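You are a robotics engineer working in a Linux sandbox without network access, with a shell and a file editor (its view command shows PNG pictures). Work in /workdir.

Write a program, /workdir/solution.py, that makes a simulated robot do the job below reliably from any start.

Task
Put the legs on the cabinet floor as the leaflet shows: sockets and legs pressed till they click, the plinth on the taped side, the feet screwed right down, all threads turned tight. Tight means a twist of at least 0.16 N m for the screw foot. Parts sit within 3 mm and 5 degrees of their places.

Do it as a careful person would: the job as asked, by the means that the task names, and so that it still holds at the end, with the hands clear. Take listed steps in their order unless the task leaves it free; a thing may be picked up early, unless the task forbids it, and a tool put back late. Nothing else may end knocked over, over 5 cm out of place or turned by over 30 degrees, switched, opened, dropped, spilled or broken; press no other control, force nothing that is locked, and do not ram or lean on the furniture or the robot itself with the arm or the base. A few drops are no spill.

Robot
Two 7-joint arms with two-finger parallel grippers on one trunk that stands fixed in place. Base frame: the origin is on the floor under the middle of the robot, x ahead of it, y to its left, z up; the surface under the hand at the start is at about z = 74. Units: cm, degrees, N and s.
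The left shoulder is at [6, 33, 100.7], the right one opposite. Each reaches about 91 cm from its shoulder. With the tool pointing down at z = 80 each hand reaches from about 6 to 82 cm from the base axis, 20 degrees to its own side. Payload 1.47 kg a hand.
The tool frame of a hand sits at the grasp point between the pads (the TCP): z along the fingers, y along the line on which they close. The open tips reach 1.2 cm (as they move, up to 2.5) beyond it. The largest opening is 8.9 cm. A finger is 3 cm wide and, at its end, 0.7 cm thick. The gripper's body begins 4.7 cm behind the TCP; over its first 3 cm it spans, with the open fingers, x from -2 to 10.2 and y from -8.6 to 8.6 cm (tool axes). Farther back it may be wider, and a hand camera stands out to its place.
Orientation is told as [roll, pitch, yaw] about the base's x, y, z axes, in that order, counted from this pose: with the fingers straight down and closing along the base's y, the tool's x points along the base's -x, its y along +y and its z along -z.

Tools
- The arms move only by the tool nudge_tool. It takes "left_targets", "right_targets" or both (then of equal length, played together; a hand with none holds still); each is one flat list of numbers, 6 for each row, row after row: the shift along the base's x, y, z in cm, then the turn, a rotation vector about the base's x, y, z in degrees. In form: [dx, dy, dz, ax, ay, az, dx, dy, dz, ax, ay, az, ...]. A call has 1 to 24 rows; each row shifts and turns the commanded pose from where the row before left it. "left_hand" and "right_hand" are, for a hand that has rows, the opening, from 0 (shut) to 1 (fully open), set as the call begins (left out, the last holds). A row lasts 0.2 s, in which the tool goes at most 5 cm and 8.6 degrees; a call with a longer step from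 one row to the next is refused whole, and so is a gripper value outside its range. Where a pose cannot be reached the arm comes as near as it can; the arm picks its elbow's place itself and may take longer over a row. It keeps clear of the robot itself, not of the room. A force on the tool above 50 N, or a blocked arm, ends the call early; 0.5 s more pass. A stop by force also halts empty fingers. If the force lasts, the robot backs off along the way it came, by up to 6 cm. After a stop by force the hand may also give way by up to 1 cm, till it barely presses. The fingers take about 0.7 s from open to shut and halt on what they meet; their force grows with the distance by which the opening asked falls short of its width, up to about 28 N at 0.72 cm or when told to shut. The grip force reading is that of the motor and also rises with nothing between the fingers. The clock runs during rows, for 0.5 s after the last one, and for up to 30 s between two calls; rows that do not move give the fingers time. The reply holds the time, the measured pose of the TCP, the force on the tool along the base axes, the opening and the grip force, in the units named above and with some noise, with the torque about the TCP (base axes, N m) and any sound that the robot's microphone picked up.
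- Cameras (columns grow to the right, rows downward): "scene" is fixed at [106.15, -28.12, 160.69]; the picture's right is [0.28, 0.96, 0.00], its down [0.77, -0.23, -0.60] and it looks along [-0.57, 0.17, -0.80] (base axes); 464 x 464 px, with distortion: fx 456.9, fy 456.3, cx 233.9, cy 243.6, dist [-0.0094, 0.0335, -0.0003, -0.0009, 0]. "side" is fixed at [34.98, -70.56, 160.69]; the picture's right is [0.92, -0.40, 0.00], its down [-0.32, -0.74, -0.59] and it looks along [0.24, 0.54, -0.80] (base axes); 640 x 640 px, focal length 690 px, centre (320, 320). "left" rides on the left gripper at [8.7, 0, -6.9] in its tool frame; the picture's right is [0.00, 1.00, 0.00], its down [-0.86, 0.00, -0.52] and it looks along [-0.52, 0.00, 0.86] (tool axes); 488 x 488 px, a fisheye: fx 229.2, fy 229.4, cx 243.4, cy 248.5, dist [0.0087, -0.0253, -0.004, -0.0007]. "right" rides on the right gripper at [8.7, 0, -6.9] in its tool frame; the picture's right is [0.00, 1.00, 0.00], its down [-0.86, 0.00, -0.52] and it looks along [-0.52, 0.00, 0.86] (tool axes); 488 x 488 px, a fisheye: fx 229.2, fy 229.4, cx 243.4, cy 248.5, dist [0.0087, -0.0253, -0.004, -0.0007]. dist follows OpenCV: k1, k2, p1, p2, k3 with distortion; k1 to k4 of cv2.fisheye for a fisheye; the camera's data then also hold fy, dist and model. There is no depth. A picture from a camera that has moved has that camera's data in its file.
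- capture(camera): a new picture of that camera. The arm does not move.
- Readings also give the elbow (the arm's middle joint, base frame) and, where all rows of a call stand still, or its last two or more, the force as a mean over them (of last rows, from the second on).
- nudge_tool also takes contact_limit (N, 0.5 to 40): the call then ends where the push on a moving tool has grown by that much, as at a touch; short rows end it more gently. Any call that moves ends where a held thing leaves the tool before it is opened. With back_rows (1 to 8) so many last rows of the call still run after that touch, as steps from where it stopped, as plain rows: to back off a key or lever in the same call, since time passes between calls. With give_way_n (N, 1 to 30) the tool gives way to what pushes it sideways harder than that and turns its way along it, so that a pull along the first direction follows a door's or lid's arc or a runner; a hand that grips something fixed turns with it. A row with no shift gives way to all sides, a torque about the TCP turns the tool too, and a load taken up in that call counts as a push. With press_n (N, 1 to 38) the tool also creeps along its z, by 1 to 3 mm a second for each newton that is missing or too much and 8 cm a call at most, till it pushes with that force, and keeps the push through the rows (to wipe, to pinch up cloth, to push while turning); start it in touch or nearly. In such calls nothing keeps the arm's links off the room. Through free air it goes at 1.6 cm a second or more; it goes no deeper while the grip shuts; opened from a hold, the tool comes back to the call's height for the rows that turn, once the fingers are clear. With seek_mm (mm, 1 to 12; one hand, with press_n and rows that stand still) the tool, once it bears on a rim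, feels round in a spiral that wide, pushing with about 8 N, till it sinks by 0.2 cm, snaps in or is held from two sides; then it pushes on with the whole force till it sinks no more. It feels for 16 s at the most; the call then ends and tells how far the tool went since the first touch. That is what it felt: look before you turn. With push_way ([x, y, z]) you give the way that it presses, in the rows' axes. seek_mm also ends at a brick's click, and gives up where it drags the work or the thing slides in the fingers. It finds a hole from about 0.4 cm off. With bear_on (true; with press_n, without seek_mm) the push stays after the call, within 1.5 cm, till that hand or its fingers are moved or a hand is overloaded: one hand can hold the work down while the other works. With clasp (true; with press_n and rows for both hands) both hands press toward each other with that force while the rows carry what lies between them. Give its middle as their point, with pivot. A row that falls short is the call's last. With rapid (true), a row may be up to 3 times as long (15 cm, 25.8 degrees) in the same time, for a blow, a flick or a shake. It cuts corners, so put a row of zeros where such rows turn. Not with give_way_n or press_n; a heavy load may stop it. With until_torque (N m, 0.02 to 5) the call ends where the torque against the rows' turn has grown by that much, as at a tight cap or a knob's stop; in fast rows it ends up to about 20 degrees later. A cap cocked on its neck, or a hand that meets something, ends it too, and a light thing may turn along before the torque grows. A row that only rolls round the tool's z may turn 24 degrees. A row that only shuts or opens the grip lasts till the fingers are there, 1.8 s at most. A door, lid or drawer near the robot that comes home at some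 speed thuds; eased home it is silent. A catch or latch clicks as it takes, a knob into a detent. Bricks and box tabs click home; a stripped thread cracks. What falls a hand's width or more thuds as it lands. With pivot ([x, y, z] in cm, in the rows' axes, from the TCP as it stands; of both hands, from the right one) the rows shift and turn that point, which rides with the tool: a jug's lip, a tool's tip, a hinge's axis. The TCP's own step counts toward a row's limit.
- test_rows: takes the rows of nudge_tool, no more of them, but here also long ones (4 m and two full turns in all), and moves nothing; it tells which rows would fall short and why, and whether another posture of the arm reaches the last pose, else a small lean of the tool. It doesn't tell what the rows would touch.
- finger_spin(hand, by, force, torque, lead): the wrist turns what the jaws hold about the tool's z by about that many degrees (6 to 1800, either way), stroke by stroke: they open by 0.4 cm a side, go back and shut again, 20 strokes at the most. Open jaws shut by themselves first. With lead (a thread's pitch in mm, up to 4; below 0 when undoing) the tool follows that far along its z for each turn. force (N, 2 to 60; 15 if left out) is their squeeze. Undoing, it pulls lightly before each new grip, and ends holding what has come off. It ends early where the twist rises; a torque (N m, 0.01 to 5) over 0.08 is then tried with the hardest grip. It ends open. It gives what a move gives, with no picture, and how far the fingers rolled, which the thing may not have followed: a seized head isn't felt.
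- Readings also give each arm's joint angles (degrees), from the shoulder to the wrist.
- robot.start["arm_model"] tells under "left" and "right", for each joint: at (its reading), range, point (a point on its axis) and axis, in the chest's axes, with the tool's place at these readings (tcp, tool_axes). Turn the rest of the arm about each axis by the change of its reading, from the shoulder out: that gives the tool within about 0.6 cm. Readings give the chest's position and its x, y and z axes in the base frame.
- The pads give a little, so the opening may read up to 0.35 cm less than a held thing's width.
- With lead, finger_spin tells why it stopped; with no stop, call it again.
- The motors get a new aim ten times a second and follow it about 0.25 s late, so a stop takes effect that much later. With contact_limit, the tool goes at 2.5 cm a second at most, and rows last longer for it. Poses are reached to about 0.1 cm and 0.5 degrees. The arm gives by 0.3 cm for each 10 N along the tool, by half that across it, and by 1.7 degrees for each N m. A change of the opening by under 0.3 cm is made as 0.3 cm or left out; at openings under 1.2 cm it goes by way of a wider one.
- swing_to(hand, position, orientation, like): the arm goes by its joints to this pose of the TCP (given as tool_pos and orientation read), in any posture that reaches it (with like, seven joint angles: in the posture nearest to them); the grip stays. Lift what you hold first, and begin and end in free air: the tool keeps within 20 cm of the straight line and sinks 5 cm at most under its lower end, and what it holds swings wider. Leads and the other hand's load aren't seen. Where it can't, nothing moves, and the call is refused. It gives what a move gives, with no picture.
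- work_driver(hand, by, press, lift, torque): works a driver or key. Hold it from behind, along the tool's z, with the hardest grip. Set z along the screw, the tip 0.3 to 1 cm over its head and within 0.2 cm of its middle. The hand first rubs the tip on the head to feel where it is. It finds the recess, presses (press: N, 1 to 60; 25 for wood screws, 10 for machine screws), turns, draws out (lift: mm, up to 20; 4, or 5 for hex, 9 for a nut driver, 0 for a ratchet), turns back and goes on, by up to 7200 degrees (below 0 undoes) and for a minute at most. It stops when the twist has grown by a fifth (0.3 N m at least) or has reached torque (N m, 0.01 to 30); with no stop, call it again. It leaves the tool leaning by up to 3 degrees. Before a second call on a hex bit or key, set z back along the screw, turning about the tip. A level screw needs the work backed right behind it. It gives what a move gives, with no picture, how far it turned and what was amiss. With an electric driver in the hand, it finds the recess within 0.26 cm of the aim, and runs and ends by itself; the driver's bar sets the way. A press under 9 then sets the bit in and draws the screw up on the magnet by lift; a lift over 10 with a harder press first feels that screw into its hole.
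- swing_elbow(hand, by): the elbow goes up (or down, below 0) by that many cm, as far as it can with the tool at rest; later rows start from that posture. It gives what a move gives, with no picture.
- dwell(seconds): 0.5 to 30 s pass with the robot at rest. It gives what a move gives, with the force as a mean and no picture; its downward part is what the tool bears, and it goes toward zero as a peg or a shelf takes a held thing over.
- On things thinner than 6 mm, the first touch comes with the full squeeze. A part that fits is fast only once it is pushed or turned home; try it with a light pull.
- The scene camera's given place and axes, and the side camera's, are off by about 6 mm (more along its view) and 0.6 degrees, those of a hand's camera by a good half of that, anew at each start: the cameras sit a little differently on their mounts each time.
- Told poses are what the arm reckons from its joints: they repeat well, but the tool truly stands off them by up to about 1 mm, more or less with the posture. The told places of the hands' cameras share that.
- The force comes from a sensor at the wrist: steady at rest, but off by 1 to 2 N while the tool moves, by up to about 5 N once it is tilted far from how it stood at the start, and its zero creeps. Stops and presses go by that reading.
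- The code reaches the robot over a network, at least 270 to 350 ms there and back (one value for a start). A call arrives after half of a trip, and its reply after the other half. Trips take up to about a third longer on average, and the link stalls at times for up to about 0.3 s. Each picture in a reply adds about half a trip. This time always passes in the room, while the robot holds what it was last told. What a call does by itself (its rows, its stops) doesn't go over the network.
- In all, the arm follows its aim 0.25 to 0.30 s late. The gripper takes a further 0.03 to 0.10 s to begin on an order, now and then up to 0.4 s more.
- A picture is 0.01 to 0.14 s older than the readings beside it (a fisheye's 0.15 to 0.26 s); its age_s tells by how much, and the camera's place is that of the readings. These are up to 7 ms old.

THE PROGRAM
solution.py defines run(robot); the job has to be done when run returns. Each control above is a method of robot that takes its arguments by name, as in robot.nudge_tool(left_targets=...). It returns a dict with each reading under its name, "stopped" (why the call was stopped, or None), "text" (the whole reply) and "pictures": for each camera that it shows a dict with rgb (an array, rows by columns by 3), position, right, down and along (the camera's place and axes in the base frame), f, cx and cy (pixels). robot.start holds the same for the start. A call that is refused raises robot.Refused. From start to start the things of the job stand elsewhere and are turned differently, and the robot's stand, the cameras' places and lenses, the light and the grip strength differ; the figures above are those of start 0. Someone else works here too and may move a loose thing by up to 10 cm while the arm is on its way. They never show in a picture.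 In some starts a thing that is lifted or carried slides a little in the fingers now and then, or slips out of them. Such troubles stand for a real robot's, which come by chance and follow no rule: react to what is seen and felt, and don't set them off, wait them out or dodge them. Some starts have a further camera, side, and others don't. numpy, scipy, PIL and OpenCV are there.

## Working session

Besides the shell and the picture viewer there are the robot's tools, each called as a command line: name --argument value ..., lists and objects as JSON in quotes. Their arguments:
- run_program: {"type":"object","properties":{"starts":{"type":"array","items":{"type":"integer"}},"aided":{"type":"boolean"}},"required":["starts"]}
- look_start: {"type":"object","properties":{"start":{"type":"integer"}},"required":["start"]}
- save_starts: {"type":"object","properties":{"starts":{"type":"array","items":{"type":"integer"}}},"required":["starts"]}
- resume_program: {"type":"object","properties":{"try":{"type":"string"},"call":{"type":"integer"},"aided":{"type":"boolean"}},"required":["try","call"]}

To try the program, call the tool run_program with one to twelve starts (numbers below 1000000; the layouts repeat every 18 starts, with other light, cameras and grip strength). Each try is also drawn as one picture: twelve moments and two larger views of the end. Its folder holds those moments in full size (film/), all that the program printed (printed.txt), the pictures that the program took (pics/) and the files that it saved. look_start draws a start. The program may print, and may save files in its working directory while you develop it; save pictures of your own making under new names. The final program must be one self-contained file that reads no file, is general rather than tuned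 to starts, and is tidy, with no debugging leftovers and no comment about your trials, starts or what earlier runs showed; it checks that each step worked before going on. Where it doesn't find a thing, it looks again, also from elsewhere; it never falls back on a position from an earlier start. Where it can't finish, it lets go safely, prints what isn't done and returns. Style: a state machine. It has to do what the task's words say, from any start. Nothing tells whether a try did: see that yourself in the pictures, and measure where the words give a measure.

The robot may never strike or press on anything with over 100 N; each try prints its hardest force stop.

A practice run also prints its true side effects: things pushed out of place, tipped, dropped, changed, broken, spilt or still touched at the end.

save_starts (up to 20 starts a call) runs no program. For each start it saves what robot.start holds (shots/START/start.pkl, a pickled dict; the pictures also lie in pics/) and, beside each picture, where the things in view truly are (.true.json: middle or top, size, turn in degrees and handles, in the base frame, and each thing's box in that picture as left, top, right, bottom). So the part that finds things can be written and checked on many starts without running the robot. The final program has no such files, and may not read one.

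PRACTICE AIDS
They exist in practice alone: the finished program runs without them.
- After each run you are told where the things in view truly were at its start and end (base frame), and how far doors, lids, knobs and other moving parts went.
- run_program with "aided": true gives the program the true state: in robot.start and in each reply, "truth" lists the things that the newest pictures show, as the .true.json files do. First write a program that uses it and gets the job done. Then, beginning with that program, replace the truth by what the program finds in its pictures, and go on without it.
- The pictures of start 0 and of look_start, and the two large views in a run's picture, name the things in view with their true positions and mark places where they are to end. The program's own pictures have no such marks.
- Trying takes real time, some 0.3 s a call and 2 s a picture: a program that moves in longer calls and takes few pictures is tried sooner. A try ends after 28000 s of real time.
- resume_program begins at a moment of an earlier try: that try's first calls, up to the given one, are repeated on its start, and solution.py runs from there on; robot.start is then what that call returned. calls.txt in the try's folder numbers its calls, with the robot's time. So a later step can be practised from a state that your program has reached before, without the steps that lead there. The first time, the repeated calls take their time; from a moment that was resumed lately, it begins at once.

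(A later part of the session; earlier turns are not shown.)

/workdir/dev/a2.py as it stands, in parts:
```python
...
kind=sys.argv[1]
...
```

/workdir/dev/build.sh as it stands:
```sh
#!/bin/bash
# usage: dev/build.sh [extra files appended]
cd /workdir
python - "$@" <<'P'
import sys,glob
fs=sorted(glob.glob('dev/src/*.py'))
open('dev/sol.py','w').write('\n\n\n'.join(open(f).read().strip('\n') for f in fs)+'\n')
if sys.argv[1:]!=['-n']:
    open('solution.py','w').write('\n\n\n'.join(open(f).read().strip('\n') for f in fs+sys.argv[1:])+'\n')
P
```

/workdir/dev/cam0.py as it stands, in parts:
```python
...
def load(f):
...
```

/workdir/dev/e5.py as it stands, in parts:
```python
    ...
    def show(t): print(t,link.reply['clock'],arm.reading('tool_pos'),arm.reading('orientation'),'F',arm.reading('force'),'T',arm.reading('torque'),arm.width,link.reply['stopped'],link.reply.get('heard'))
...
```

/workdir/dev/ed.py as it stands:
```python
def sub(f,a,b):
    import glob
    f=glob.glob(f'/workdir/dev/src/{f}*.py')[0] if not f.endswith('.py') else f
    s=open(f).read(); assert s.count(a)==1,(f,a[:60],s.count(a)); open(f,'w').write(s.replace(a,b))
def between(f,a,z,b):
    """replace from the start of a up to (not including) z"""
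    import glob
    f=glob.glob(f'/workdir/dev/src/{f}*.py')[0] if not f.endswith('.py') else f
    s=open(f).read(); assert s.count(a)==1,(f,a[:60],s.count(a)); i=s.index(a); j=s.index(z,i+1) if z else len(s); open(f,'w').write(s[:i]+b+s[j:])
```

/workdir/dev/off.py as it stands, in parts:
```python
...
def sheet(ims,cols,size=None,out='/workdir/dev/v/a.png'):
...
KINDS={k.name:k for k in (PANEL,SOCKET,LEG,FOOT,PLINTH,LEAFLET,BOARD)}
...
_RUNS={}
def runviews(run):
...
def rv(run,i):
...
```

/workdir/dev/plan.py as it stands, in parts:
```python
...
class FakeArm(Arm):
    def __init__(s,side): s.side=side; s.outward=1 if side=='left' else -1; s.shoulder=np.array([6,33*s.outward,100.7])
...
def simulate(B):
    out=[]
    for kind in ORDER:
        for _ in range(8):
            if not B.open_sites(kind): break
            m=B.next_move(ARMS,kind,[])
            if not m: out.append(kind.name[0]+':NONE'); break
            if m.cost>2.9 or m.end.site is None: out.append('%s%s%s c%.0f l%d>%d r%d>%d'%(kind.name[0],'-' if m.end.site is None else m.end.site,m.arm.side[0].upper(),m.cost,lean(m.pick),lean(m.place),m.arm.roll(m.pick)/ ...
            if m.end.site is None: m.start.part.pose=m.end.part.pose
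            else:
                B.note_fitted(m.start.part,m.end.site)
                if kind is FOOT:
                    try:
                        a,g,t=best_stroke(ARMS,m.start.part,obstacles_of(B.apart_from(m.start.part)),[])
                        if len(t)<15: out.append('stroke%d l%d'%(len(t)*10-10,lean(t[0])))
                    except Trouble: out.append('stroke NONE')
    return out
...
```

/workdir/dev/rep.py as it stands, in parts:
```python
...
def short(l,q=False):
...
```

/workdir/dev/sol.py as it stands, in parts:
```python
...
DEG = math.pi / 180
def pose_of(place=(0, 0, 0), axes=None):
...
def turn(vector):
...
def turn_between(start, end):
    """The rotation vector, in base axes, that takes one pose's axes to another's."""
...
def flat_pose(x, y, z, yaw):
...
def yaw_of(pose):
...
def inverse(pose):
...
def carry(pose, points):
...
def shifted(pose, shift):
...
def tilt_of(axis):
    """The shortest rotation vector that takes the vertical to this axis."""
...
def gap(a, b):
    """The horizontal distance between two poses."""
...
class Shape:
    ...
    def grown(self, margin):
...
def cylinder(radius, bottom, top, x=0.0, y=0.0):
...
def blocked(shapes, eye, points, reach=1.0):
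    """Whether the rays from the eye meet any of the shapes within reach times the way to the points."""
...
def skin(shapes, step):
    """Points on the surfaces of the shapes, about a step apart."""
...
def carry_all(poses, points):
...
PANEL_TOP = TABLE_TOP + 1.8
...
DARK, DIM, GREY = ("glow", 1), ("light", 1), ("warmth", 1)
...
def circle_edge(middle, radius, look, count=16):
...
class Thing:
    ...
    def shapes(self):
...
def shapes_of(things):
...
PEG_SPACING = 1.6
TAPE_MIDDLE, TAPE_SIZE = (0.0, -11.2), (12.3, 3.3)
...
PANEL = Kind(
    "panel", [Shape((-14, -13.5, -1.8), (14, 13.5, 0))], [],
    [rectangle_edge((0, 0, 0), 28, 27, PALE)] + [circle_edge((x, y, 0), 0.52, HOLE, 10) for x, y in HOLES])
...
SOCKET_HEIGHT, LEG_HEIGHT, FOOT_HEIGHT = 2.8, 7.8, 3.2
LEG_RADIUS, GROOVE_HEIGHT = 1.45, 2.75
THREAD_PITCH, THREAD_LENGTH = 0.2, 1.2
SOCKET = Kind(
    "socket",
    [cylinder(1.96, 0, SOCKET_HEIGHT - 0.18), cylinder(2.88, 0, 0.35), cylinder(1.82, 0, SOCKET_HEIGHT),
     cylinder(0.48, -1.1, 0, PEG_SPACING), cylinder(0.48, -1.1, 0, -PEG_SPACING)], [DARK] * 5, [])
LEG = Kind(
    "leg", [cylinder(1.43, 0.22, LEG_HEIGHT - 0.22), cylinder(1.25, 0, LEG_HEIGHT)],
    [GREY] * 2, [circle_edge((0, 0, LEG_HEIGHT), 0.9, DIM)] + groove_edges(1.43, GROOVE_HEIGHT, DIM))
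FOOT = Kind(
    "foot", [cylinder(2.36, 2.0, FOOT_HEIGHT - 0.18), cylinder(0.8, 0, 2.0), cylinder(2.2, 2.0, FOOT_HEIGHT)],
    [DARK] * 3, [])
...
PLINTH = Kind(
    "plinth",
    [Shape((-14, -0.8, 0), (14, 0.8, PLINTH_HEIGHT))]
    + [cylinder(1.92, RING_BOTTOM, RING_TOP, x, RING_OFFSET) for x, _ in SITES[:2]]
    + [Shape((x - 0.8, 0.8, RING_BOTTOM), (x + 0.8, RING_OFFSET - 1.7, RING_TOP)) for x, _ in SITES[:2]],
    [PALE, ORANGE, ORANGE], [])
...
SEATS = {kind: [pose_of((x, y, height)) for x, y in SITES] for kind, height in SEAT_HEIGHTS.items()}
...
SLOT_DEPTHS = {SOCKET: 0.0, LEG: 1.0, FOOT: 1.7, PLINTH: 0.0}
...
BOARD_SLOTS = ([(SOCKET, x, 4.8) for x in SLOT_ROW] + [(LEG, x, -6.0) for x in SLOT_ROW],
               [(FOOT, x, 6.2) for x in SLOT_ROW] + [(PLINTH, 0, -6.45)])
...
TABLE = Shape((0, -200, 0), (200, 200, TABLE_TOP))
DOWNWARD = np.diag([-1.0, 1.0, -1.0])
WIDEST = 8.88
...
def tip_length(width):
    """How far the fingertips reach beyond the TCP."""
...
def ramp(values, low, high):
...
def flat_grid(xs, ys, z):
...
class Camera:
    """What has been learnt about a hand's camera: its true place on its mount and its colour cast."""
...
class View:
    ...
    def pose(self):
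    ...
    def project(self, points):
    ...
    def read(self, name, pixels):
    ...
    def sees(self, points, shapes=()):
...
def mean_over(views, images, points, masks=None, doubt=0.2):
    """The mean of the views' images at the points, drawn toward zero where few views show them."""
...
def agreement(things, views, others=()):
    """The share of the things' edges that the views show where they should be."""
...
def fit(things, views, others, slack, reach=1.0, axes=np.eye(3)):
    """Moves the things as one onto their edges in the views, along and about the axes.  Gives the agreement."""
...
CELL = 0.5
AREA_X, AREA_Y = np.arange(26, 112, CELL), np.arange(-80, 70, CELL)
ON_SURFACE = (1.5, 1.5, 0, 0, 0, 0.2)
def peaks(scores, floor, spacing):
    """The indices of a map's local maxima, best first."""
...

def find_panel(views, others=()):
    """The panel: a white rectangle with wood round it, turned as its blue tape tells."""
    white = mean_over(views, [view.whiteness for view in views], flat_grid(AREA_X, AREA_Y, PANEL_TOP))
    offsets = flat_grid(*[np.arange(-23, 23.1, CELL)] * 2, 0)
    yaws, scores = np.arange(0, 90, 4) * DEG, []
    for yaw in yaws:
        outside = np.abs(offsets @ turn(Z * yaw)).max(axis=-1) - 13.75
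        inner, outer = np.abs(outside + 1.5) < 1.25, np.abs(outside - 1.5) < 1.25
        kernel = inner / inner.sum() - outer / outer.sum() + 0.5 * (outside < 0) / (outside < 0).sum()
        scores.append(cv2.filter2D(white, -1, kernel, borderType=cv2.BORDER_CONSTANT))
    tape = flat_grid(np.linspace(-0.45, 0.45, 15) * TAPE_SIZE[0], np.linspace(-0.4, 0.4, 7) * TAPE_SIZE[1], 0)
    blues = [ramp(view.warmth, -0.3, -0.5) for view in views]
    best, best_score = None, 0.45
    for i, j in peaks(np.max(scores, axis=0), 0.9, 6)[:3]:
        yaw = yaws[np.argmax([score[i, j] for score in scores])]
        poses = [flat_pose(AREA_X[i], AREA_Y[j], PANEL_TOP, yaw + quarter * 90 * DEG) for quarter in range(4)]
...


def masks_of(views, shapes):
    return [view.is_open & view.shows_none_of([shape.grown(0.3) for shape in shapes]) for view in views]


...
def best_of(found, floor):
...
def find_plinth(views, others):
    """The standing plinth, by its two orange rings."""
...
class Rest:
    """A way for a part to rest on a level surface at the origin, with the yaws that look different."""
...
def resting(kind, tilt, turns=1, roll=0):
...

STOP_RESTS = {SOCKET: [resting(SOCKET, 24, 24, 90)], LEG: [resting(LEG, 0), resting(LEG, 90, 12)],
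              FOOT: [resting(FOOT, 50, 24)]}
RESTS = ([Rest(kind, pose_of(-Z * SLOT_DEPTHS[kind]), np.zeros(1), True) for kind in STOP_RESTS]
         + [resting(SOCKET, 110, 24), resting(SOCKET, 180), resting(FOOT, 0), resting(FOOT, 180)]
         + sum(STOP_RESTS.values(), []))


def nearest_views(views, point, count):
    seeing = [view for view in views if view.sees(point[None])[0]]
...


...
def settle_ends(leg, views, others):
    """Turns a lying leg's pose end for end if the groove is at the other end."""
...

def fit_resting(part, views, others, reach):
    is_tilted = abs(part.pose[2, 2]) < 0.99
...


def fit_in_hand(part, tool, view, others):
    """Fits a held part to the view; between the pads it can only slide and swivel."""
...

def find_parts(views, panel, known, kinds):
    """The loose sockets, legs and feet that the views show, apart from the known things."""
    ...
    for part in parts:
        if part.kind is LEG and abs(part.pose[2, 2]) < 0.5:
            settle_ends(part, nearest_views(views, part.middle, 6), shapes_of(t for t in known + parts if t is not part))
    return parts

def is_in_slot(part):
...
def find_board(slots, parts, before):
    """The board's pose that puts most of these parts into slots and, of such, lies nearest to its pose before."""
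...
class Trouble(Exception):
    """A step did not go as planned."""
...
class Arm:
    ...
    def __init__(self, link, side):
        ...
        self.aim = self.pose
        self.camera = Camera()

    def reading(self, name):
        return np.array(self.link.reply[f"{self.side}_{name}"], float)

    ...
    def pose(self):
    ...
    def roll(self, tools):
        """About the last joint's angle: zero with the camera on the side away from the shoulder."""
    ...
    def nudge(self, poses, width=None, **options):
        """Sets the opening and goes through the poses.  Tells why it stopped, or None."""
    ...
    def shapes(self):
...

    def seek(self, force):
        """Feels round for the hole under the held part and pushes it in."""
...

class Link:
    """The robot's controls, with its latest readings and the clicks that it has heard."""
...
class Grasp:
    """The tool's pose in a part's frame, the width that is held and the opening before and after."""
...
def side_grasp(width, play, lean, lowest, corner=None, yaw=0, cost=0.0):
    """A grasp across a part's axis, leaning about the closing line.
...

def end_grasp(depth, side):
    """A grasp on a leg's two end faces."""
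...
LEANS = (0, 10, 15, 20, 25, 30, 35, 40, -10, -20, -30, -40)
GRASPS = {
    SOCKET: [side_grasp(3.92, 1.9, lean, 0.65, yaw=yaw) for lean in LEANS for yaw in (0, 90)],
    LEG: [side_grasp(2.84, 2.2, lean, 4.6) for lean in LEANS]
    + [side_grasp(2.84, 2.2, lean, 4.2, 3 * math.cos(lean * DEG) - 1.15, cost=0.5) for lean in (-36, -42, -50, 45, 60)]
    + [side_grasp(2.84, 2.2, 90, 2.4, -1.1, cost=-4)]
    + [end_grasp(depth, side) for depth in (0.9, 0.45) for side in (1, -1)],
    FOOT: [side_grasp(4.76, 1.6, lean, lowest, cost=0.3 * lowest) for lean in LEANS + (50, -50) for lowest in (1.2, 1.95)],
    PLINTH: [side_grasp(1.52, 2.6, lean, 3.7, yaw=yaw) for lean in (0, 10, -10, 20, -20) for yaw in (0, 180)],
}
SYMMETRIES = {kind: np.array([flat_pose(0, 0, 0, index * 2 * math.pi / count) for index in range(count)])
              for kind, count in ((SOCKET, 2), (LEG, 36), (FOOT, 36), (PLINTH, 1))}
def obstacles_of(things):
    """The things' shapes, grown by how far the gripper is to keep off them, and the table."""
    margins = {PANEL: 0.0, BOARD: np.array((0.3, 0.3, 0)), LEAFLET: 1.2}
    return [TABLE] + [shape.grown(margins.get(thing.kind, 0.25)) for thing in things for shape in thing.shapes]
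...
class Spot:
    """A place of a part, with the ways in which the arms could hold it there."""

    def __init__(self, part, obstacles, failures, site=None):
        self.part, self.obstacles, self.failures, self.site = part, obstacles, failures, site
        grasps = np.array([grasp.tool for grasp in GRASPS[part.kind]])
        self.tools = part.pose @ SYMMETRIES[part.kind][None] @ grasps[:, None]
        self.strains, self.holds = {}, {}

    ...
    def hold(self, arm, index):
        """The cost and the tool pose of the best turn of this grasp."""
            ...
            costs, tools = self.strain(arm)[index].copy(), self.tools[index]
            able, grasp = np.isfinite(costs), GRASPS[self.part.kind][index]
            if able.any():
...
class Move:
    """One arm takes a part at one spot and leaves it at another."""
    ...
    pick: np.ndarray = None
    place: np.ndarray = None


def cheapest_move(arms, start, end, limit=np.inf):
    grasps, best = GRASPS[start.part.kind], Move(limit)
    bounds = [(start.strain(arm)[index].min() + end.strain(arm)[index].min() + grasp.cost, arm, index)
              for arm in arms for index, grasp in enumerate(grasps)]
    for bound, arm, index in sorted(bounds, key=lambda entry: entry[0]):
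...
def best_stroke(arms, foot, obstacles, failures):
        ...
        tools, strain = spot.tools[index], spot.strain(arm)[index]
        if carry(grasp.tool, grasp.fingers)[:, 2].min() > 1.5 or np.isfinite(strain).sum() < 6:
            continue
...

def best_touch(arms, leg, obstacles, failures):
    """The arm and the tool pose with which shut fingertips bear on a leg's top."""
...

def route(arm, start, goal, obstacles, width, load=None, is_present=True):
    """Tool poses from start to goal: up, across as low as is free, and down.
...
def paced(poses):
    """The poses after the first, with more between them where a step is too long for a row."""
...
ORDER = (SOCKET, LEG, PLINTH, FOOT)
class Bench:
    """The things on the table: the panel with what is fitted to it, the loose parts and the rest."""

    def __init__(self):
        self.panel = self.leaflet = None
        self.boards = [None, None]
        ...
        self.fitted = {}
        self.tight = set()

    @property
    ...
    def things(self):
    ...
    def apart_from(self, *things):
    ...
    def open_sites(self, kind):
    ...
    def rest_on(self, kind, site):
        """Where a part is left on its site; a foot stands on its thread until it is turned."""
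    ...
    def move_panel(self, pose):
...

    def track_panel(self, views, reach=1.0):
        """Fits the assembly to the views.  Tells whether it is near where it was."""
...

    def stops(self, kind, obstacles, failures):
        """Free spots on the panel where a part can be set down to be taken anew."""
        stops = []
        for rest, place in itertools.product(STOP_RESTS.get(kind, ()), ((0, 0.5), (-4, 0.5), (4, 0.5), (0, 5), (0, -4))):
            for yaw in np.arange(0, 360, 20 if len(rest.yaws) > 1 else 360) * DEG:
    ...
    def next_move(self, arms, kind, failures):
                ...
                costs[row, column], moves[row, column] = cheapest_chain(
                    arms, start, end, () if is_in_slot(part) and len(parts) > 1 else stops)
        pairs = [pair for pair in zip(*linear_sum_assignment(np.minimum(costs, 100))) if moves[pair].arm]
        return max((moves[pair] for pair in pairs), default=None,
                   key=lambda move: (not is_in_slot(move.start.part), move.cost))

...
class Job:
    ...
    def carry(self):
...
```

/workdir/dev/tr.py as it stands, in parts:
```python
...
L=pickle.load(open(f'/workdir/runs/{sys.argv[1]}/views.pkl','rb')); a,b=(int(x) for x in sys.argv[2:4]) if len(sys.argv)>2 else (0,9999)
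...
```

```bash
cd /workdir/dev
cat > mkaim.py <<'E'
from off import *
import off,os
out=[]
for run in sorted(glob.glob('/workdir/runs/%s_*/views.pkl'%sys.argv[1])):
    run=run.split('/')[-2]; L,_=runviews(run)
    for i,d in enumerate(L):
        if d['tag']=='aim' and d['held'] is not None and d['part'] is not None and d['truth']:
            v=rv(run,i); v.name='%s/%d'%(run[9:],i); v.first=L[i-1]['tag']=='pick'
            v.things=[(t.kind.name,t.pose) for t in v.things]; v.part=None; v.camera=__import__('copy').copy(v.camera); out.append(v)
    off._RUNS.clear()
pickle.dump(out,open('/tmp/aims.pkl','wb')); print(len(out))
E
python mkaim.py 011; cat > x4.py <<'E'
from off import *
MID={'socket':(0,0,.85),'leg':(0,0,3.9),'foot':(0,0,1.6),'plinth':(0,2.8,3.4)}
def aims(kinds):
    for v in pickle.load(open('/tmp/aims.pkl','rb')):
        d=v.d; k=d['things'][d['part']][0]
        if k not in kinds: continue
        v.things=[Thing(KINDS[n],p) for n,p in v.things]; v.part=v.things[d['part']]
        c=carry(v.part.pose,MID[k]); T=[t for t in d['truth'] if (k in t['name'].split()[-1] or k=='plinth' and 'plinth' in t['name'])]
        if T:
            v.t=min(T,key=lambda t:math.dist(t['centre'],c)); v.oth=shapes_of(t for t in v.things if t is not v.part); yield v
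if __name__=='__main__':
    V=[v for v in aims(['socket']) if v.t['tilt']<4]
    for v in V:
        fit([v.part],[v],v.oth,(0.12,0.15,0.1,0,0.005,0),0.3,v.d['tool'][:3,:3]); v.dy=(v.t['yaw']-yaw_of(v.part.pose)/DEG+45)%90-45
    def est(v,a,b,w):
        line=np.linspace((a[0],0,a[1]),(b[0],0,b[1]),6); angles=np.arange(0,360,1.0)*DEG
        pts=carry(v.part.pose,carry_all(np.array([flat_pose(0,0,0,x) for x in angles]),line))
        shown=v.sees(pts,v.part.shapes[:1]+v.part.shapes[2:3])
        light=np.log(v.read('light',v.project(pts))+0.1)
        ridge=(light-(np.roll(light,w,0)+np.roll(light,-w,0))/2); ok=shown&np.roll(shown,w,0)&np.roll(shown,-w,0)
        r=np.abs((ridge*ok).sum(1))/6
        s=ndimage.gaussian_filter1d(r.reshape(4,90).sum(0),1.0,mode='wrap')
        j=30+np.argmax(s[30:61]); return j-45,s[j]
    for a in ((2.05,0.8),(2.05,1.1),(2.05,1.4),(2.2,0.6)):
        for b in ((2.5,0.5),(2.7,0.4),(2.45,0.8)):
            for w in (5,7):
                E=np.array([est(v,a,b,w) for v in V]); e=np.abs(E[:,0]-[v.dy for v in V]); print(a,b,w,'med %.1f p90 %.1f max %.1f n>2.5: %d  str %.2f'%(np.median(e),np.percentile(e,90),e.max(),(e>2.5).sum(),np.median(E[:,1])))
    print(len(V))
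E
python x4.py | sort -k14 -n | awk '{print}' | head -26
```

```text
164
(2.05, 0.8) (2.45, 0.8) 5 med 0.9 p90 7.3 max 8.2 n>2.5: 20  str 0.63
(2.05, 0.8) (2.45, 0.8) 7 med 1.1 p90 8.1 max 9.7 n>2.5: 26  str 0.72
(2.05, 0.8) (2.5, 0.5) 5 med 0.9 p90 6.2 max 7.7 n>2.5: 23  str 0.66
(2.05, 0.8) (2.5, 0.5) 7 med 1.1 p90 7.1 max 8.7 n>2.5: 28  str 0.74
(2.05, 0.8) (2.7, 0.4) 5 med 0.6 p90 6.2 max 7.7 n>2.5: 19  str 0.54
(2.05, 0.8) (2.7, 0.4) 7 med 1.0 p90 7.2 max 8.7 n>2.5: 25  str 0.60
(2.05, 1.1) (2.45, 0.8) 5 med 2.1 p90 8.1 max 9.7 n>2.5: 29  str 0.65
(2.05, 1.1) (2.45, 0.8) 7 med 2.5 p90 9.5 max 10.7 n>2.5: 33  str 0.73
(2.05, 1.1) (2.5, 0.5) 5 med 0.9 p90 7.0 max 8.7 n>2.5: 14  str 0.68
(2.05, 1.1) (2.5, 0.5) 7 med 1.2 p90 8.5 max 9.7 n>2.5: 24  str 0.73
(2.05, 1.1) (2.7, 0.4) 5 med 1.0 p90 6.8 max 8.8 n>2.5: 14  str 0.54
(2.05, 1.1) (2.7, 0.4) 7 med 1.9 p90 8.9 max 10.7 n>2.5: 31  str 0.58
(2.05, 1.4) (2.45, 0.8) 5 med 3.4 p90 9.1 max 10.8 n>2.5: 49  str 0.57
(2.05, 1.4) (2.45, 0.8) 7 med 4.1 p90 11.1 max 11.8 n>2.5: 53  str 0.63
(2.05, 1.4) (2.5, 0.5) 5 med 2.0 p90 7.9 max 10.7 n>2.5: 27  str 0.53
(2.05, 1.4) (2.5, 0.5) 7 med 3.1 p90 10.2 max 11.7 n>2.5: 41  str 0.58
(2.05, 1.4) (2.7, 0.4) 5 med 3.0 p90 9.1 max 11.7 n>2.5: 41  str 0.42
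(2.05, 1.4) (2.7, 0.4) 7 med 3.6 p90 10.7 max 11.7 n>2.5: 50  str 0.47
(2.2, 0.6) (2.45, 0.8) 5 med 0.7 p90 6.8 max 7.9 n>2.5: 19  str 0.57
(2.2, 0.6) (2.45, 0.8) 7 med 1.0 p90 8.3 max 10.5 n>2.5: 29  str 0.65
(2.2, 0.6) (2.5, 0.5) 5 med 1.0 p90 6.1 max 7.9 n>2.5: 23  str 0.60
(2.2, 0.6) (2.5, 0.5) 7 med 2.1 p90 7.2 max 8.7 n>2.5: 32  str 0.64
(2.2, 0.6) (2.7, 0.4) 5 med 0.7 p90 5.9 max 7.7 n>2.5: 18  str 0.48
(2.2, 0.6) (2.7, 0.4) 7 med 1.1 p90 7.2 max 8.9 n>2.5: 25  str 0.51
65
```

```bash
cd /workdir/dev; cat > x5.py <<'E'
from x4 import *
V=[v for v in aims(['socket']) if v.t['tilt']<4]; ims=[]
for v in V[::2]+[]:
    fit([v.part],[v],v.oth,(0.12,0.15,0.1,0,0.005,0),0.3,v.d['tool'][:3,:3]); v.dy=(v.t['yaw']-yaw_of(v.part.pose)/DEG+45)%90-45
    eye=carry(inverse(v.part.pose),v.eye); c=round(math.atan2(eye[1],eye[0])/(90*DEG))*90
    line=np.linspace((1.96,0,1.35),(2.85,0,0.25),40); angles=(c+np.arange(-75,75,0.4))*DEG
    pts=carry(v.part.pose,carry_all(np.array([flat_pose(0,0,0,x) for x in angles]),line))
    l=np.log(v.read('light',v.project(pts))+0.1).T; im=np.clip((l-np.median(l))*200+128,0,255).astype(np.uint8); im=np.dstack([im]*3)
    im[~v.sees(pts).T]//=np.array([1,2,2],np.uint8)
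    im=cv2.resize(im,None,fx=1,fy=1.5)
    for s in (-45,45): x=int((s+v.dy+75)/0.4); im[:6,x]=(0,255,0); im[-6:,x]=(0,255,0)
    cv2.putText(im,'%s %.0f'%(v.name,v.dy),(150,30),0,0.4,(255,255,0),1); ims.append(np.pad(im,((2,2),(2,2),(0,0))))
sheet(ims,3)
E
python x5.py
```

```text
(no output)
```

View /workdir/dev/v/a.png

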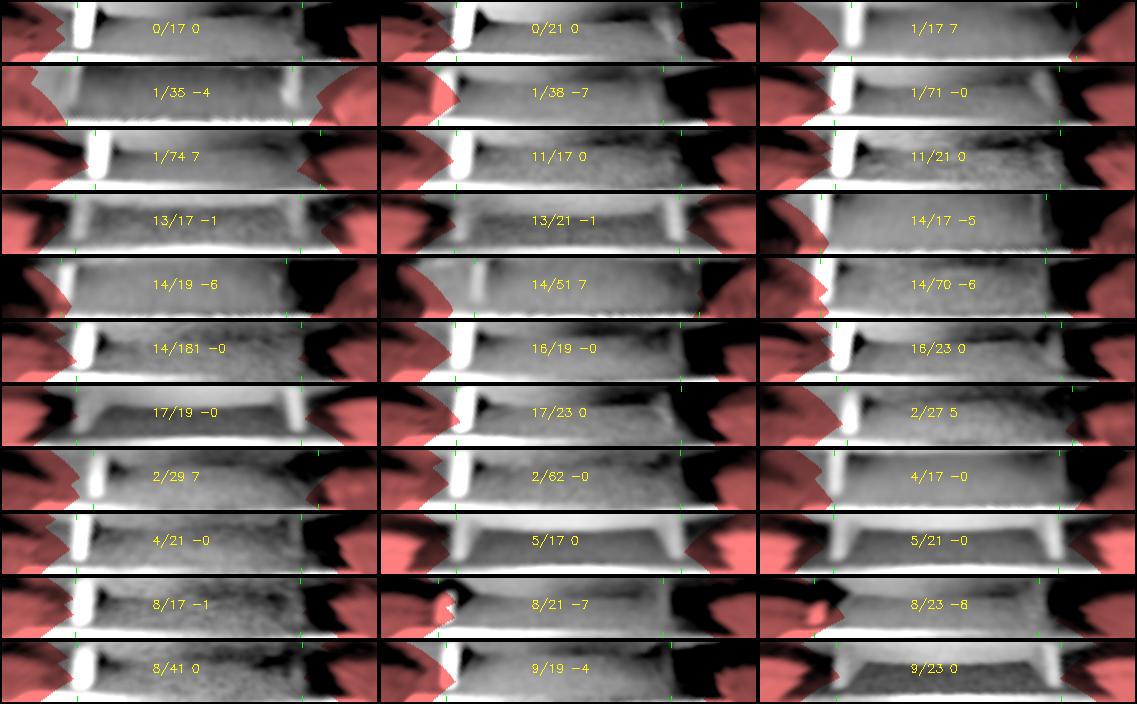

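```bash
cd /workdir/dev; cat > x5.py <<'E'
from x4 import *
V=[v for v in aims(['socket']) if v.t['tilt']<4]
for v in V:
    fit([v.part],[v],v.oth,(0.12,0.15,0.1,0,0.005,0),0.3,v.d['tool'][:3,:3]); v.dy=(v.t['yaw']-yaw_of(v.part.pose)/DEG+45)%90-45
def est(v,a,b,w,span):
    line=np.linspace((a[0],0,a[1]),(b[0],0,b[1]),6); angles=np.arange(0,360,1.0)*DEG
    pts=carry(v.part.pose,carry_all(np.array([flat_pose(0,0,0,x) for x in angles]),line))
    shown=~blocked(v.part.shapes[:1],v.eye,pts,0.99)
    light=np.log(v.read('light',v.project(pts))+0.1)
    ridge=light-np.maximum(np.roll(light,w,0),np.roll(light,-w,0))
    r=np.maximum((ridge*shown).mean(1),0)
    s=ndimage.gaussian_filter1d(r.reshape(4,90).sum(0),1.5,mode='wrap')
    j=45-span+np.argmax(s[45-span:46+span]); return j-45,s[j]
R=[]
for a in ((2.1,1.0),(2.2,0.9),(2.25,0.7)):
    for b in ((2.5,0.5),(2.6,0.45),(2.6,0.6)):
        for w in (5,7):
          for span in (10,14):
            E=np.array([est(v,a,b,w,span) for v in V]); e=np.abs(E[:,0]-[v.dy for v in V]); R.append(((e>2.5).sum(),e.mean(),a,b,w,span,np.percentile(E[:,1],[0,10,50]).round(2),[(v.name,round(v.dy),x[0],round(x[1],2)) for v,x,k in zip(V,E.tolist(),e) if k>2.5][:5]))
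for r in sorted(R,key=lambda r:r[:2])[:6]: print(r)
E
python x5.py
```

```text
(np.int64(1), np.float64(0.6428312652767099), (2.1, 1.0), (2.5, 0.5), 7, 10, array([0.  , 0.4 , 0.78]), [('2/60', 0, 10.0, 0.0)])
(np.int64(1), np.float64(0.6607585011269529), (2.2, 0.9), (2.5, 0.5), 7, 10, array([0.  , 0.42, 0.82]), [('2/60', 0, 10.0, 0.0)])
(np.int64(1), np.float64(0.6618429969120799), (2.25, 0.7), (2.6, 0.6), 7, 10, array([0.  , 0.35, 0.78]), [('2/60', 0, -10.0, 0.0)])
(np.int64(1), np.float64(0.6699570489109707), (2.1, 1.0), (2.6, 0.45), 7, 10, array([0.  , 0.38, 0.74]), [('2/60', 0, 10.0, 0.0)])
(np.int64(1), np.float64(0.6730661934346446), (2.1, 1.0), (2.5, 0.5), 5, 10, array([0.01, 0.3 , 0.47]), [('2/60', 0, 10.0, 0.01)])
(np.int64(1), np.float64(0.6761431165115683), (2.2, 0.9), (2.5, 0.5), 7, 14, array([0.  , 0.42, 0.82]), [('2/60', 0, 11.0, 0.0)])
```

```bash
cd /workdir/dev; python - <<'E'
from ed import *
between('40','def fit_in_hand','def find_parts','''def align_by_ribs(socket, views, span):
    """Turns a socket about its axis, by span degrees at most, to where its ribs show as bright streaks."""
    turns = np.array([flat_pose(0, 0, 0, angle * DEG) for angle in range(360)])
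    points = carry(socket.pose, carry_all(turns, np.linspace(*RIB_CREST, 6)))
    streaks = np.zeros(360)
    for view in views:
        light = np.log(view.read("light", view.project(points)) + 0.1)
        ridge = light - np.maximum(np.roll(light, 7, axis=0), np.roll(light, -7, axis=0))
        streaks += np.maximum((ridge * ~blocked(socket.shapes[:1], view.eye, points, 0.99)).mean(axis=1), 0)
    streaks = ndimage.gaussian_filter1d(streaks.reshape(4, 90).sum(axis=0), 1.5, mode="wrap")[45 - span:46 + span]
    if streaks.max() > 0.1:
        socket.pose = socket.pose @ flat_pose(0, 0, 0, (np.argmax(streaks) - span) * DEG)


def fit_in_hand(part, tool, view, others, has_touched):
    """Fits a held part to the view.  It may have slid down; a touch may have pushed it up or swivelled it."""
    steady, loose = (0.12, 0.12, 0.1, 0, 0.005, 0), (0.4, 0.12, 0.4, 0, 0.15, 0)
    trials = [(0, steady, 0.3, 0)] + [(drop, steady, 0.3, 0.12) for drop in (0.45, 0.85, 1.25)]
    trials += [(drop, loose, 1.0, 0.15) for drop in (0, -0.7)] * has_touched
    found = []
    for drop, slack, reach, doubt in trials:
        trial = Thing(part.kind, shifted(part.pose, -Z * drop))
        found.append((fit([trial], [view], others, slack, reach, tool[:3, :3]) - doubt, trial))
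    part.pose = best_of(found, -1).pose
    if part.kind is SOCKET:
        align_by_ribs(part, [view], 12)


''')
sub('20','''cylinder(0.48, -1.1, 0, PEG_SPACING), cylinder(0.48, -1.1, 0, -PEG_SPACING)], [DARK] * 5, [])''','''cylinder(0.48, -PEG_LENGTH, 0, PEG_SPACING), cylinder(0.48, -PEG_LENGTH, 0, -PEG_SPACING)],
    [DARK] * 5, [circle_edge((0, 0, SOCKET_HEIGHT - 0.1), 1.5, DIM)])''')
sub('20','THREAD_PITCH, THREAD_LENGTH = 0.2, 1.2\n','THREAD_PITCH, THREAD_LENGTH = 0.2, 1.2\nPEG_LENGTH, RIB_CREST = 1.1, ((2.1, 0, 1.0), (2.5, 0, 0.5))\n')
E
./build.sh -n; cat > x5.py <<'E'
from x4 import *
import collections
R=collections.defaultdict(list)
if len(sys.argv)>1: SOCKET.edges[:]=[circle_edge((0,0,float(sys.argv[2])),float(sys.argv[1]),DIM)] if float(sys.argv[1]) else []
for v in aims(['socket','leg','foot','plinth'] if len(sys.argv)==1 else ['socket']):
    p=v.part; k=p.kind.name
    if v.t['tilt']>20 and k=='socket' or not v.first and len(sys.argv)>1: continue
    b=p.pose; fit_in_hand(p,v.d['tool'],v,v.oth,not v.first); a=agreement([p],[v],v.oth)
    e=carry(p.pose,MID[k])-v.t['centre']; dy=(v.t['yaw']-yaw_of(p.pose)/DEG+45)%90-45 if k in('socket','plinth') else 0
    dt=np.linalg.norm(tilt_of(p.pose[:3,2]))/DEG-v.t['tilt']
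    R[k,v.first].append((np.hypot(*e[:2]),abs(e[2]),abs(dy),abs(dt),a,v.name,e[2]))
for k,r in R.items():
    A=np.array([x[:5] for x in r]); print(k,len(r),'med',np.median(A,0).round(2),'a10',np.percentile(A[:,4],10).round(2),'bad:',' '.join('%s(%.2f,%.2f,y%.0f,t%.0f,a%.1f)'%(x[5],x[0],x[6],x[2],x[3],x[4]) for x in r if x[0]>0.27 or x[1]>0.3 or x[2]>2.5 or x[3]>3)[:500])
E
python x5.py; for a in "0 0" "1.45 2.6" "1.55 2.7" "1.6 2.8" "1.5 2.8"; do echo $a; python x5.py $a; done
```

```text
('socket', True) 53 med [0.1  0.04 0.5  0.2  0.82] a10 0.7 bad: 
('leg', True) 47 med [0.12 0.05 0.   0.4  0.76] a10 0.64 bad: 
('plinth', True) 15 med [0.11 0.03 0.3  0.33 0.67] a10 0.58 bad: 5/159(0.27,0.01,y0,t0,a0.6)
('plinth', False) 13 med [0.15 0.53 0.38 4.13 0.71] a10 0.64 bad: 5/54(0.18,0.53,y0,t4,a0.6) 5/71(0.20,-1.25,y0,t5,a0.8) 5/88(0.11,-0.77,y1,t5,a0.7) 5/89(0.13,-0.83,y1,t5,a0.7) 5/106(0.08,-0.88,y1,t6,a0.7) 5/107(0.15,0.52,y0,t4,a0.7) 5/125(0.19,-1.10,y0,t1,a0.9) 5/142(0.19,-0.50,y0,t1,a0.7) 5/143(0.12,0.86,y0,t5,a0.7) 5/160(0.31,0.53,y0,t3,a0.6) 5/161(0.26,0.52,y0,t3,a0.8)
('foot', True) 12 med [0.09 0.03 0.   0.35 0.86] a10 0.65 bad: 
('socket', False) 16 med [0.1  0.02 0.53 2.24 0.79] a10 0.68 bad: 14/52(0.14,0.34,y9,t8,a0.9) 14/71(0.07,-0.01,y0,t5,a0.7) 14/72(0.06,-0.08,y3,t4,a0.7)
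('leg', False) 3 med [0.36 0.25 0.   2.78 0.64] a10 0.61 bad: 2/71(0.47,0.70,y0,t1,a0.6) 5/32(0.28,0.25,y0,t3,a0.6) 5/33(0.36,0.24,y0,t3,a0.6)
('foot', False) 2 med [0.14 0.02 0.   1.21 0.74] a10 0.7 bad: 
0 0
('socket', True) 53 med [0.09 0.04 0.5  0.2  0.81] a10 0.56 bad: 5/19(0.01,-0.43,y2,t0,a0.8) 8/39(0.10,-0.24,y3,t1,a0.8)
1.45 2.6
('socket', True) 53 med [0.1  0.04 0.4  0.2  0.84] a10 0.69 bad: 
1.55 2.7
('socket', True) 53 med [0.09 0.04 0.6  0.2  0.74] a10 0.61 bad: 
1.6 2.8
('socket', True) 53 med [0.1  0.05 0.6  0.2  0.75] a10 0.64 bad: 
1.5 2.8
('socket', True) 53 med [0.1  0.04 0.4  0.2  0.77] a10 0.67 bad: 
```

```bash
cd /workdir/dev; grep -m1 -B3 "stops so far" ../runs/011_start9/trace.txt | python -c "
import sys; from rep import short
for l in sys.stdin: print(short(l.rstrip())[:230])"; python - <<'E'
from ed import *
sub('20','circle_edge((0, 0, SOCKET_HEIGHT - 0.1), 1.5, DIM)','circle_edge((0, 0, SOCKET_HEIGHT - 0.15), 1.47, DIM)')
sub('40','(drop, loose, 1.0, 0.15)','(drop, loose, 1.0, 0.1)')
# ---- finding
between('40','def find_panel','def masks_of','''def panel_places(views, floor):
    """For each white square of the panel's size with wood round it, the four poses that the panel may have there."""
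    white = mean_over(views, [view.whiteness for view in views], flat_grid(AREA_X, AREA_Y, PANEL_TOP))
    offsets = flat_grid(*[np.arange(-23, 23.1, CELL)] * 2, 0)
    yaws, scores = np.arange(0, 90, 4) * DEG, []
    for yaw in yaws:
        outside = np.abs(offsets @ turn(Z * yaw)).max(axis=-1) - 13.75
        inner, outer = np.abs(outside + 1.5) < 1.25, np.abs(outside - 1.5) < 1.25
        kernel = inner / inner.sum() - outer / outer.sum() + 0.5 * (outside < 0) / (outside < 0).sum()
        scores.append(cv2.filter2D(white, -1, kernel, borderType=cv2.BORDER_CONSTANT))
    return [[flat_pose(AREA_X[i], AREA_Y[j], PANEL_TOP, yaws[np.argmax(np.array(scores)[:, i, j])] + quarter * 90 * DEG)
             for quarter in range(4)] for i, j in peaks(np.max(scores, axis=0), floor, 6)[:3]]


def find_panel(views):
    """The panel, turned as its blue tape tells."""
    tape = flat_grid(np.linspace(-0.45, 0.45, 15) * TAPE_SIZE[0], np.linspace(-0.4, 0.4, 7) * TAPE_SIZE[1], 0)
    blues, found = [ramp(view.warmth, -0.3, -0.5) for view in views], []
    for poses in panel_places(views, 0.9):
        blue = [mean_over(views, blues, carry(pose, tape + (*TAPE_MIDDLE, 0))).mean() for pose in poses]
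        if max(blue) > 0.06:
            panel = Thing(PANEL, poses[np.argmax(blue)])
            found.append((fit([panel], views, [], ON_SURFACE, 1.2), panel))
    return best_of(found, 0.45)


''')
between('40','STOP_RESTS = ','def nearest_views','''STOP_RESTS = {SOCKET: [resting(SOCKET, 24, 24, 90)], LEG: [resting(LEG, 0), resting(LEG, 90, 12)],
              FOOT: [resting(FOOT, 50, 24)], PLINTH: [resting(PLINTH, 0, 24)]}
RESTS = ([Rest(kind, pose_of(-Z * SLOT_DEPTHS[kind]), np.zeros(1), True) for kind in (SOCKET, LEG, FOOT)]
         + [resting(SOCKET, 0), resting(SOCKET, 110, 24), resting(SOCKET, 180), resting(FOOT, 0), resting(FOOT, 180)]
         + STOP_RESTS[SOCKET] + STOP_RESTS[LEG] + STOP_RESTS[FOOT])


''')
sub('40','''def fit_resting(''','''def settle_pegs(socket, views, others):
    """Turns the pose of a socket that stands on its pegs to where its ribs and its pegs show."""
    align_by_ribs(socket, views, 44)
    other = Thing(SOCKET, socket.pose @ flat_pose(0, 0, 0, 90 * DEG))
    if peg_darkness(other, views, others) > peg_darkness(socket, views, others):
        socket.pose = other.pose


def peg_darkness(socket, views, others):
    """How dark the views are where the socket's pegs should show under its flange."""
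    pegs = carry(socket.pose, skin([shape.grown(-0.15) for shape in SOCKET.shapes[3:]], 0.3))
    flange = [socket.shapes[1].grown(0.1)]
    glows = [view.read("glow", view.project(pegs[view.sees(pegs, others + flange)])) for view in views]
    return -np.concatenate(glows + [[0.3]]).mean()


def fit_resting(''')
sub('40','''        if part.kind is LEG and abs(part.pose[2, 2]) < 0.5:
            settle_ends(part, nearest_views(views, part.middle, 6), shapes_of(t for t in known + parts if t is not part))
''','''        others = shapes_of(thing for thing in known + parts if thing is not part)
        if part.kind is LEG and abs(part.pose[2, 2]) < 0.5:
            settle_ends(part, nearest_views(views, part.middle, 6), others)
        elif part.kind is SOCKET and part.pose[2, 2] > 0.99 and not is_in_slot(part):
            settle_pegs(part, nearest_views(views, part.middle, 10), others)
''')
# ---- arms
between('50','    def seek(','class Link','''    def seek(self):
        """Feels round for the hole under the held part.  Tells whether the part sank into it."""
        stop = self.nudge([self.aim] * 3, press_n=12, seek_mm=4, push_way=[0, 0, -1])
        self.aim = self.pose
        return "sank" in str(stop)

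    def tare(self):
        self.force_zero, self.torque_zero = self.reading("force"), self.reading("torque")

    @property
    def force(self):
        return self.reading("force") - self.force_zero

    @property
    def twist(self):
        """The clockwise torque that the tool exerts about the vertical."""
        return (self.reading("torque") - self.torque_zero)[2]

    def bear_down(self, force, floor):
        """Pushes straight down, giving way to the sides, until a click, this force or this height.  Then eases off."""
        clicks = self.link.clicks
        for _ in range(14):
            if self.link.clicks > clicks or self.force[2] > force or self.pose[2, 3] < floor:
                break
            aside, down = np.clip(0.035 * self.force[:2], -0.3, 0.3), min(0.6, (force + 4 - self.force[2]) / 30)
            if self.nudge([shifted(self.aim, (*aside, -down))] * 3):
                break
        self.nudge(paced([self.aim, self.pose]) + [self.pose] * 2)


''')
sub('50','''        self.camera = Camera()

''','''        self.camera = Camera()
        self.force_zero = self.torque_zero = np.zeros(3)

''')
# ---- planning
between('60','def end_grasp','LEANS = ','''def pad_grasp(width, opening, axes, point, depth, offset, cost):
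    """A grasp with this point of the part between the pads, that deep behind their tips and that far off their middle."""
    return Grasp(pose_of(point + axes @ (offset, 0, depth - tip_length(width)), axes), width, opening, cost)


def end_grasp(depth, offset, side):
    """A grasp on a leg's two end faces."""
    axes = np.array([side * Y, side * Z, X]).T
    return pad_grasp(LEG_HEIGHT, WIDEST, axes, Z * LEG_HEIGHT / 2, depth, offset, 3 - depth + abs(offset))


''')
between('60','    + [end_grasp(depth','    PLINTH: [side','''    + [end_grasp(0.9, 0, side) for side in (1, -1)]
    + [end_grasp(0.45, offset, side) for offset in (0, 0.5, -0.5, 0.9, -0.9) for side in (1, -1)],
    FOOT: [side_grasp(4.76, 1.6, lean, lowest, cost=0.3 * lowest) for lean in LEANS + (50, -50) for lowest in (1.2, 1.95)]
    + [pad_grasp(4.76, 6.4, turn(Y * lean * DEG) @ DOWNWARD, Z * 2.55, 0.9, 0, 3) for lean in (65, -65, 80, -80)],
''')
sub('60','LEAFLET: 1.2}','LEAFLET: 1.0}')
between('60','def best_touch','def route','''def best_touch(arms, part, obstacles, failures):
    """The arm, the opening and the tool pose with which the fingertips bear on the middle of a part's top."""
    width, top = (2.6 if part.kind is SOCKET else 1.3), max(shape.high[2] for shape in part.kind.shapes)
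    grasps = [side_grasp(width, 0, lean, top, 0 if lean else 1.5) for lean in LEANS]
    spot = Spot(part, obstacles, failures, grasps=grasps, turns=SYMMETRIES[LEG])
    found = [(-spot.hold(arm, index)[0] - grasp.cost, (arm, width, spot.hold(arm, index)[1]))
             for arm in arms for index, grasp in enumerate(grasps)]
    best = best_of(found, -np.inf)
    if not best:
        raise Trouble(f"neither hand can press the {part.kind.name}")
    return best


''')
sub('60','''    def __init__(self, part, obstacles, failures, site=None):
        self.part, self.obstacles, self.failures, self.site = part, obstacles, failures, site
        grasps = np.array([grasp.tool for grasp in GRASPS[part.kind]])
        self.tools = part.pose @ SYMMETRIES[part.kind][None] @ grasps[:, None]
''','''    def __init__(self, part, obstacles, failures, site=None, grasps=None, turns=None):
        self.part, self.obstacles, self.failures, self.site = part, obstacles, failures, site
        self.grasps = grasps or GRASPS[part.kind]
        turns = SYMMETRIES[part.kind] if turns is None else turns
        self.tools = part.pose @ turns[None] @ np.array([grasp.tool for grasp in self.grasps])[:, None]
''')
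sub('60','able, grasp = np.isfinite(costs), GRASPS[self.part.kind][index]','able, grasp = np.isfinite(costs), self.grasps[index]')
sub('60','grasps, best = GRASPS[start.part.kind], Move(limit)','grasps, best = start.grasps, Move(limit)')
sub('60','''    place: np.ndarray = None

''','''    place: np.ndarray = None

    @property
    def part(self):
        return self.start.part

''')
sub('60','if carry(grasp.tool, grasp.fingers)[:, 2].min() > 1.5 or np.isfinite(strain).sum() < 6:','if carry(grasp.tool, grasp.fingers)[:, 2].min() > 1.5 or grasp.cost > 2.9 or np.isfinite(strain).sum() < 6:')
# ---- bench
sub('70','''        self.tight = set()
''','''        self.home = set()
        self.doubted = []
''')
sub('70','''    """The things on the table: the panel with what is fitted to it, the loose parts and the rest."""''','''    """The things on the table: the panel with what is fitted to it, the loose parts and the rest.

    A fitted part is known by its kind and site.  It is home once it has clicked, is tight or is right down.
    """''')
between('70','    def track_panel','    def stops','''    def fit_panel(self, views, reach):
        return fit(self.assembly, views, shapes_of(self.apart_from(*self.assembly)), ON_SURFACE, reach)

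    def track_panel(self, views):
        """Fits the assembly to the views, searching for it if it has moved far.  Tells whether it was found."""
        before = self.panel.pose
        if self.fit_panel(views, 1.0) > 0.62:
            return True
        found = [(self.fit_panel(views, 0.5) + 0.05, self.panel.pose)]
        for pose in itertools.chain(*panel_places(views, 0.4)[:2]):
            if np.linalg.norm(turn_between(before, pose)) < 60 * DEG:
                self.move_panel(pose)
                found.append((self.fit_panel(views, 1.5), self.panel.pose))
        best = best_of(found, 0.55)
        self.move_panel(before if best is None else best)
        return best is not None

    def sighting(self, part, views):
        """How well the views show a part at about its pose, and how much higher than that."""
        trial = Thing(part.kind, part.pose)
        others = shapes_of(self.apart_from(part))
        score = fit([trial], nearest_views(views, part.middle, 8), others, (0.2, 0.2, 0.5, 0, 0, 0), 0.6)
        return score, trial.pose[2, 3] - part.pose[2, 3]

    def check_sites(self, views):
        """Forgets the fitted parts that are gone, and notes those that have dropped onto their sites."""
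        for key, part in list(self.fitted.items()):
            if self.sighting(part, views)[0] < 0.35:
                del self.fitted[key]
                self.home.discard(key)
        kind = self.due_kind()
        for site in self.open_sites(kind) if kind else ():
            part = Thing(kind, self.rest_on(kind, site))
            score, rise = self.sighting(part, views)
            if score > 0.62 and rise < 0.7:
                self.fitted[kind, site] = part

    def take_stock(self, views):
        """Finds the loose parts and their boards anew."""
        self.loose = []
        self.check_sites(views)
        known = self.assembly + [self.leaflet] * bool(self.leaflet)
        if self.open_sites(PLINTH):
            self.loose += filter(None, [find_plinth(views, shapes_of(known))])
        kinds = [kind for kind in (SOCKET, LEG, FOOT) if self.open_sites(kind)]
        self.loose += [part for part in find_parts(views, self.panel, known + self.loose, kinds)
                       if sum(math.dist(part.middle, place) < 1 for place in self.doubted) < 2]
        self.boards = [find_board(slots, self.loose, board) for slots, board in zip(BOARD_SLOTS, self.boards)]
        for part in self.loose:
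            if part.kind is SOCKET and is_in_slot(part):
                part.pose = flat_pose(*part.pose[:3, 3], yaw_of(self.boards[0].pose) + 90 * DEG)

    def confirm(self, part, views):
        """Fits a loose part to close views.  Tells whether it is where it was thought to be."""
        before, middle = part.pose, part.middle
        slack = (1.5, 1.5, 0, 0, 0, 0.2 * (part.kind is PLINTH or abs(before[2, 2]) < 0.99))
        if fit([part], views, shapes_of(self.apart_from(part)) + [TABLE], slack, 0.7) > 0.55 and gap(before, part.pose) < 0.8:
            return True
        self.doubted.append(middle)
        return False

    def note_fitted(self, part, site, is_home):
        self.loose.remove(part)
        part.pose = self.rest_on(part.kind, site)
        self.fitted[part.kind, site] = part
        if is_home:
            self.home.add((part.kind, site))

    def due_kind(self):
        return next((kind for kind in ORDER if self.open_sites(kind)), None)

    def undone(self):
        counts = [(sum((kind, site) not in self.home for site in range(len(SEATS[kind]))), kind) for kind in ORDER]
        return [f"{count} x {kind.name}" for count, kind in counts if count]

    def missing(self):
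        return [kind for kind in ORDER if sum(part.kind is kind for part in self.loose) < len(self.open_sites(kind))]

''')
sub('70','for rest, place in itertools.product(STOP_RESTS.get(kind, ()), ','for rest, place in itertools.product(STOP_RESTS[kind], ')
sub('70','key=lambda move: (not is_in_slot(move.start.part), move.cost))','key=lambda move: (not is_in_slot(move.part), move.cost))')
sub('70','''                    arms, start, end, () if is_in_slot(part) and len(parts) > 1 else stops)''','''                    arms, start, end, () if is_in_slot(part) and len(parts) > 1 else stops)''')
sub('plan.py','B.note_fitted(m.start.part,m.end.site)','B.note_fitted(m.start.part,m.end.site,True)')
E
python -c "
import numpy as np
Y,Z,X=np.eye(3)[[1,2,0]]
for s in (1,-1): print(np.linalg.det(np.array([s*Y,s*Z,X]).T))"; ./build.sh -n;  export OMP_NUM_THREADS=1 OPENBLAS_NUM_THREADS=1; python plan.py 1 4 2 > v/p1.txt & python plan.py 9 13 > v/p2.txt; wait; cat v/p1.txt v/p2.txt
```

```text
 157 298.2 l nudge 3 press_n=22 seek_mm=4 [56.89 -18.12 79.64] [1.6 13.1 96.4] F [0.7 7.2 7.4] T [0.22 0.09 0.11] w 3.93  went [0.85 0.11 -0.35]
 158 302.0 l nudge 24 contact=22 [56.92 -18.4 79.51] [1.3 14.0 96.1] F [-1.0 1.6 1.0] T [-0.07 -0.12 -0.04] w 3.93 r15 TOUCH
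 159 303.4 l dwell 0 seconds=0.5 [56.93 -18.41 79.51] [1.4 14.0 96.1] F [-1.3 1.5 0.2] T [-0.06 -0.05 0.1] w 3.93
 160 308.4 l nudge 24 contact=39 [57.39 -18.77 79.0] [0.3 14.5 96.3] F [-3.0 2.6 1.3] T [0.15 -0.21 0.1] w 3.93 r21 the force on the tool passed its limit at 50 N (the readings are from after the stop) heard: snap stops so far: 1 
1.0
1.0
1 s3L c4 l25>25 r-3>35; l-L c7 l30>10 r14>90; l3L c10 l48>42 r-4>130; f2L c3 l20>20 r-1>-2 (27s)
4 s2L c5 l30>30 r13>33; s3R c3 l20>20 r-47>-7; l-L c10 l40>20 r-19>-5; l2R c11 l48>42 r44>-118; f2R c4 l25>25 r2>0; stroke100 l30; stroke130 l25 (20s)
2 l-L c8 l30>20 r11>-19; l1R c9 l54>36 r26>3 (19s)
9 s2R c3 l20>20 r42>-8; l-L c8 l30>20 r15>-31; l0R c10 l54>36 r7>-118; f-R c4 l15>15 r3>-101; f0R c3 l20>30 r-86>0; stroke120 l25 (54s)
13 l-L c6 l30>0 r-1>83; l2L c9 l54>36 r-9>1 (29s)
```

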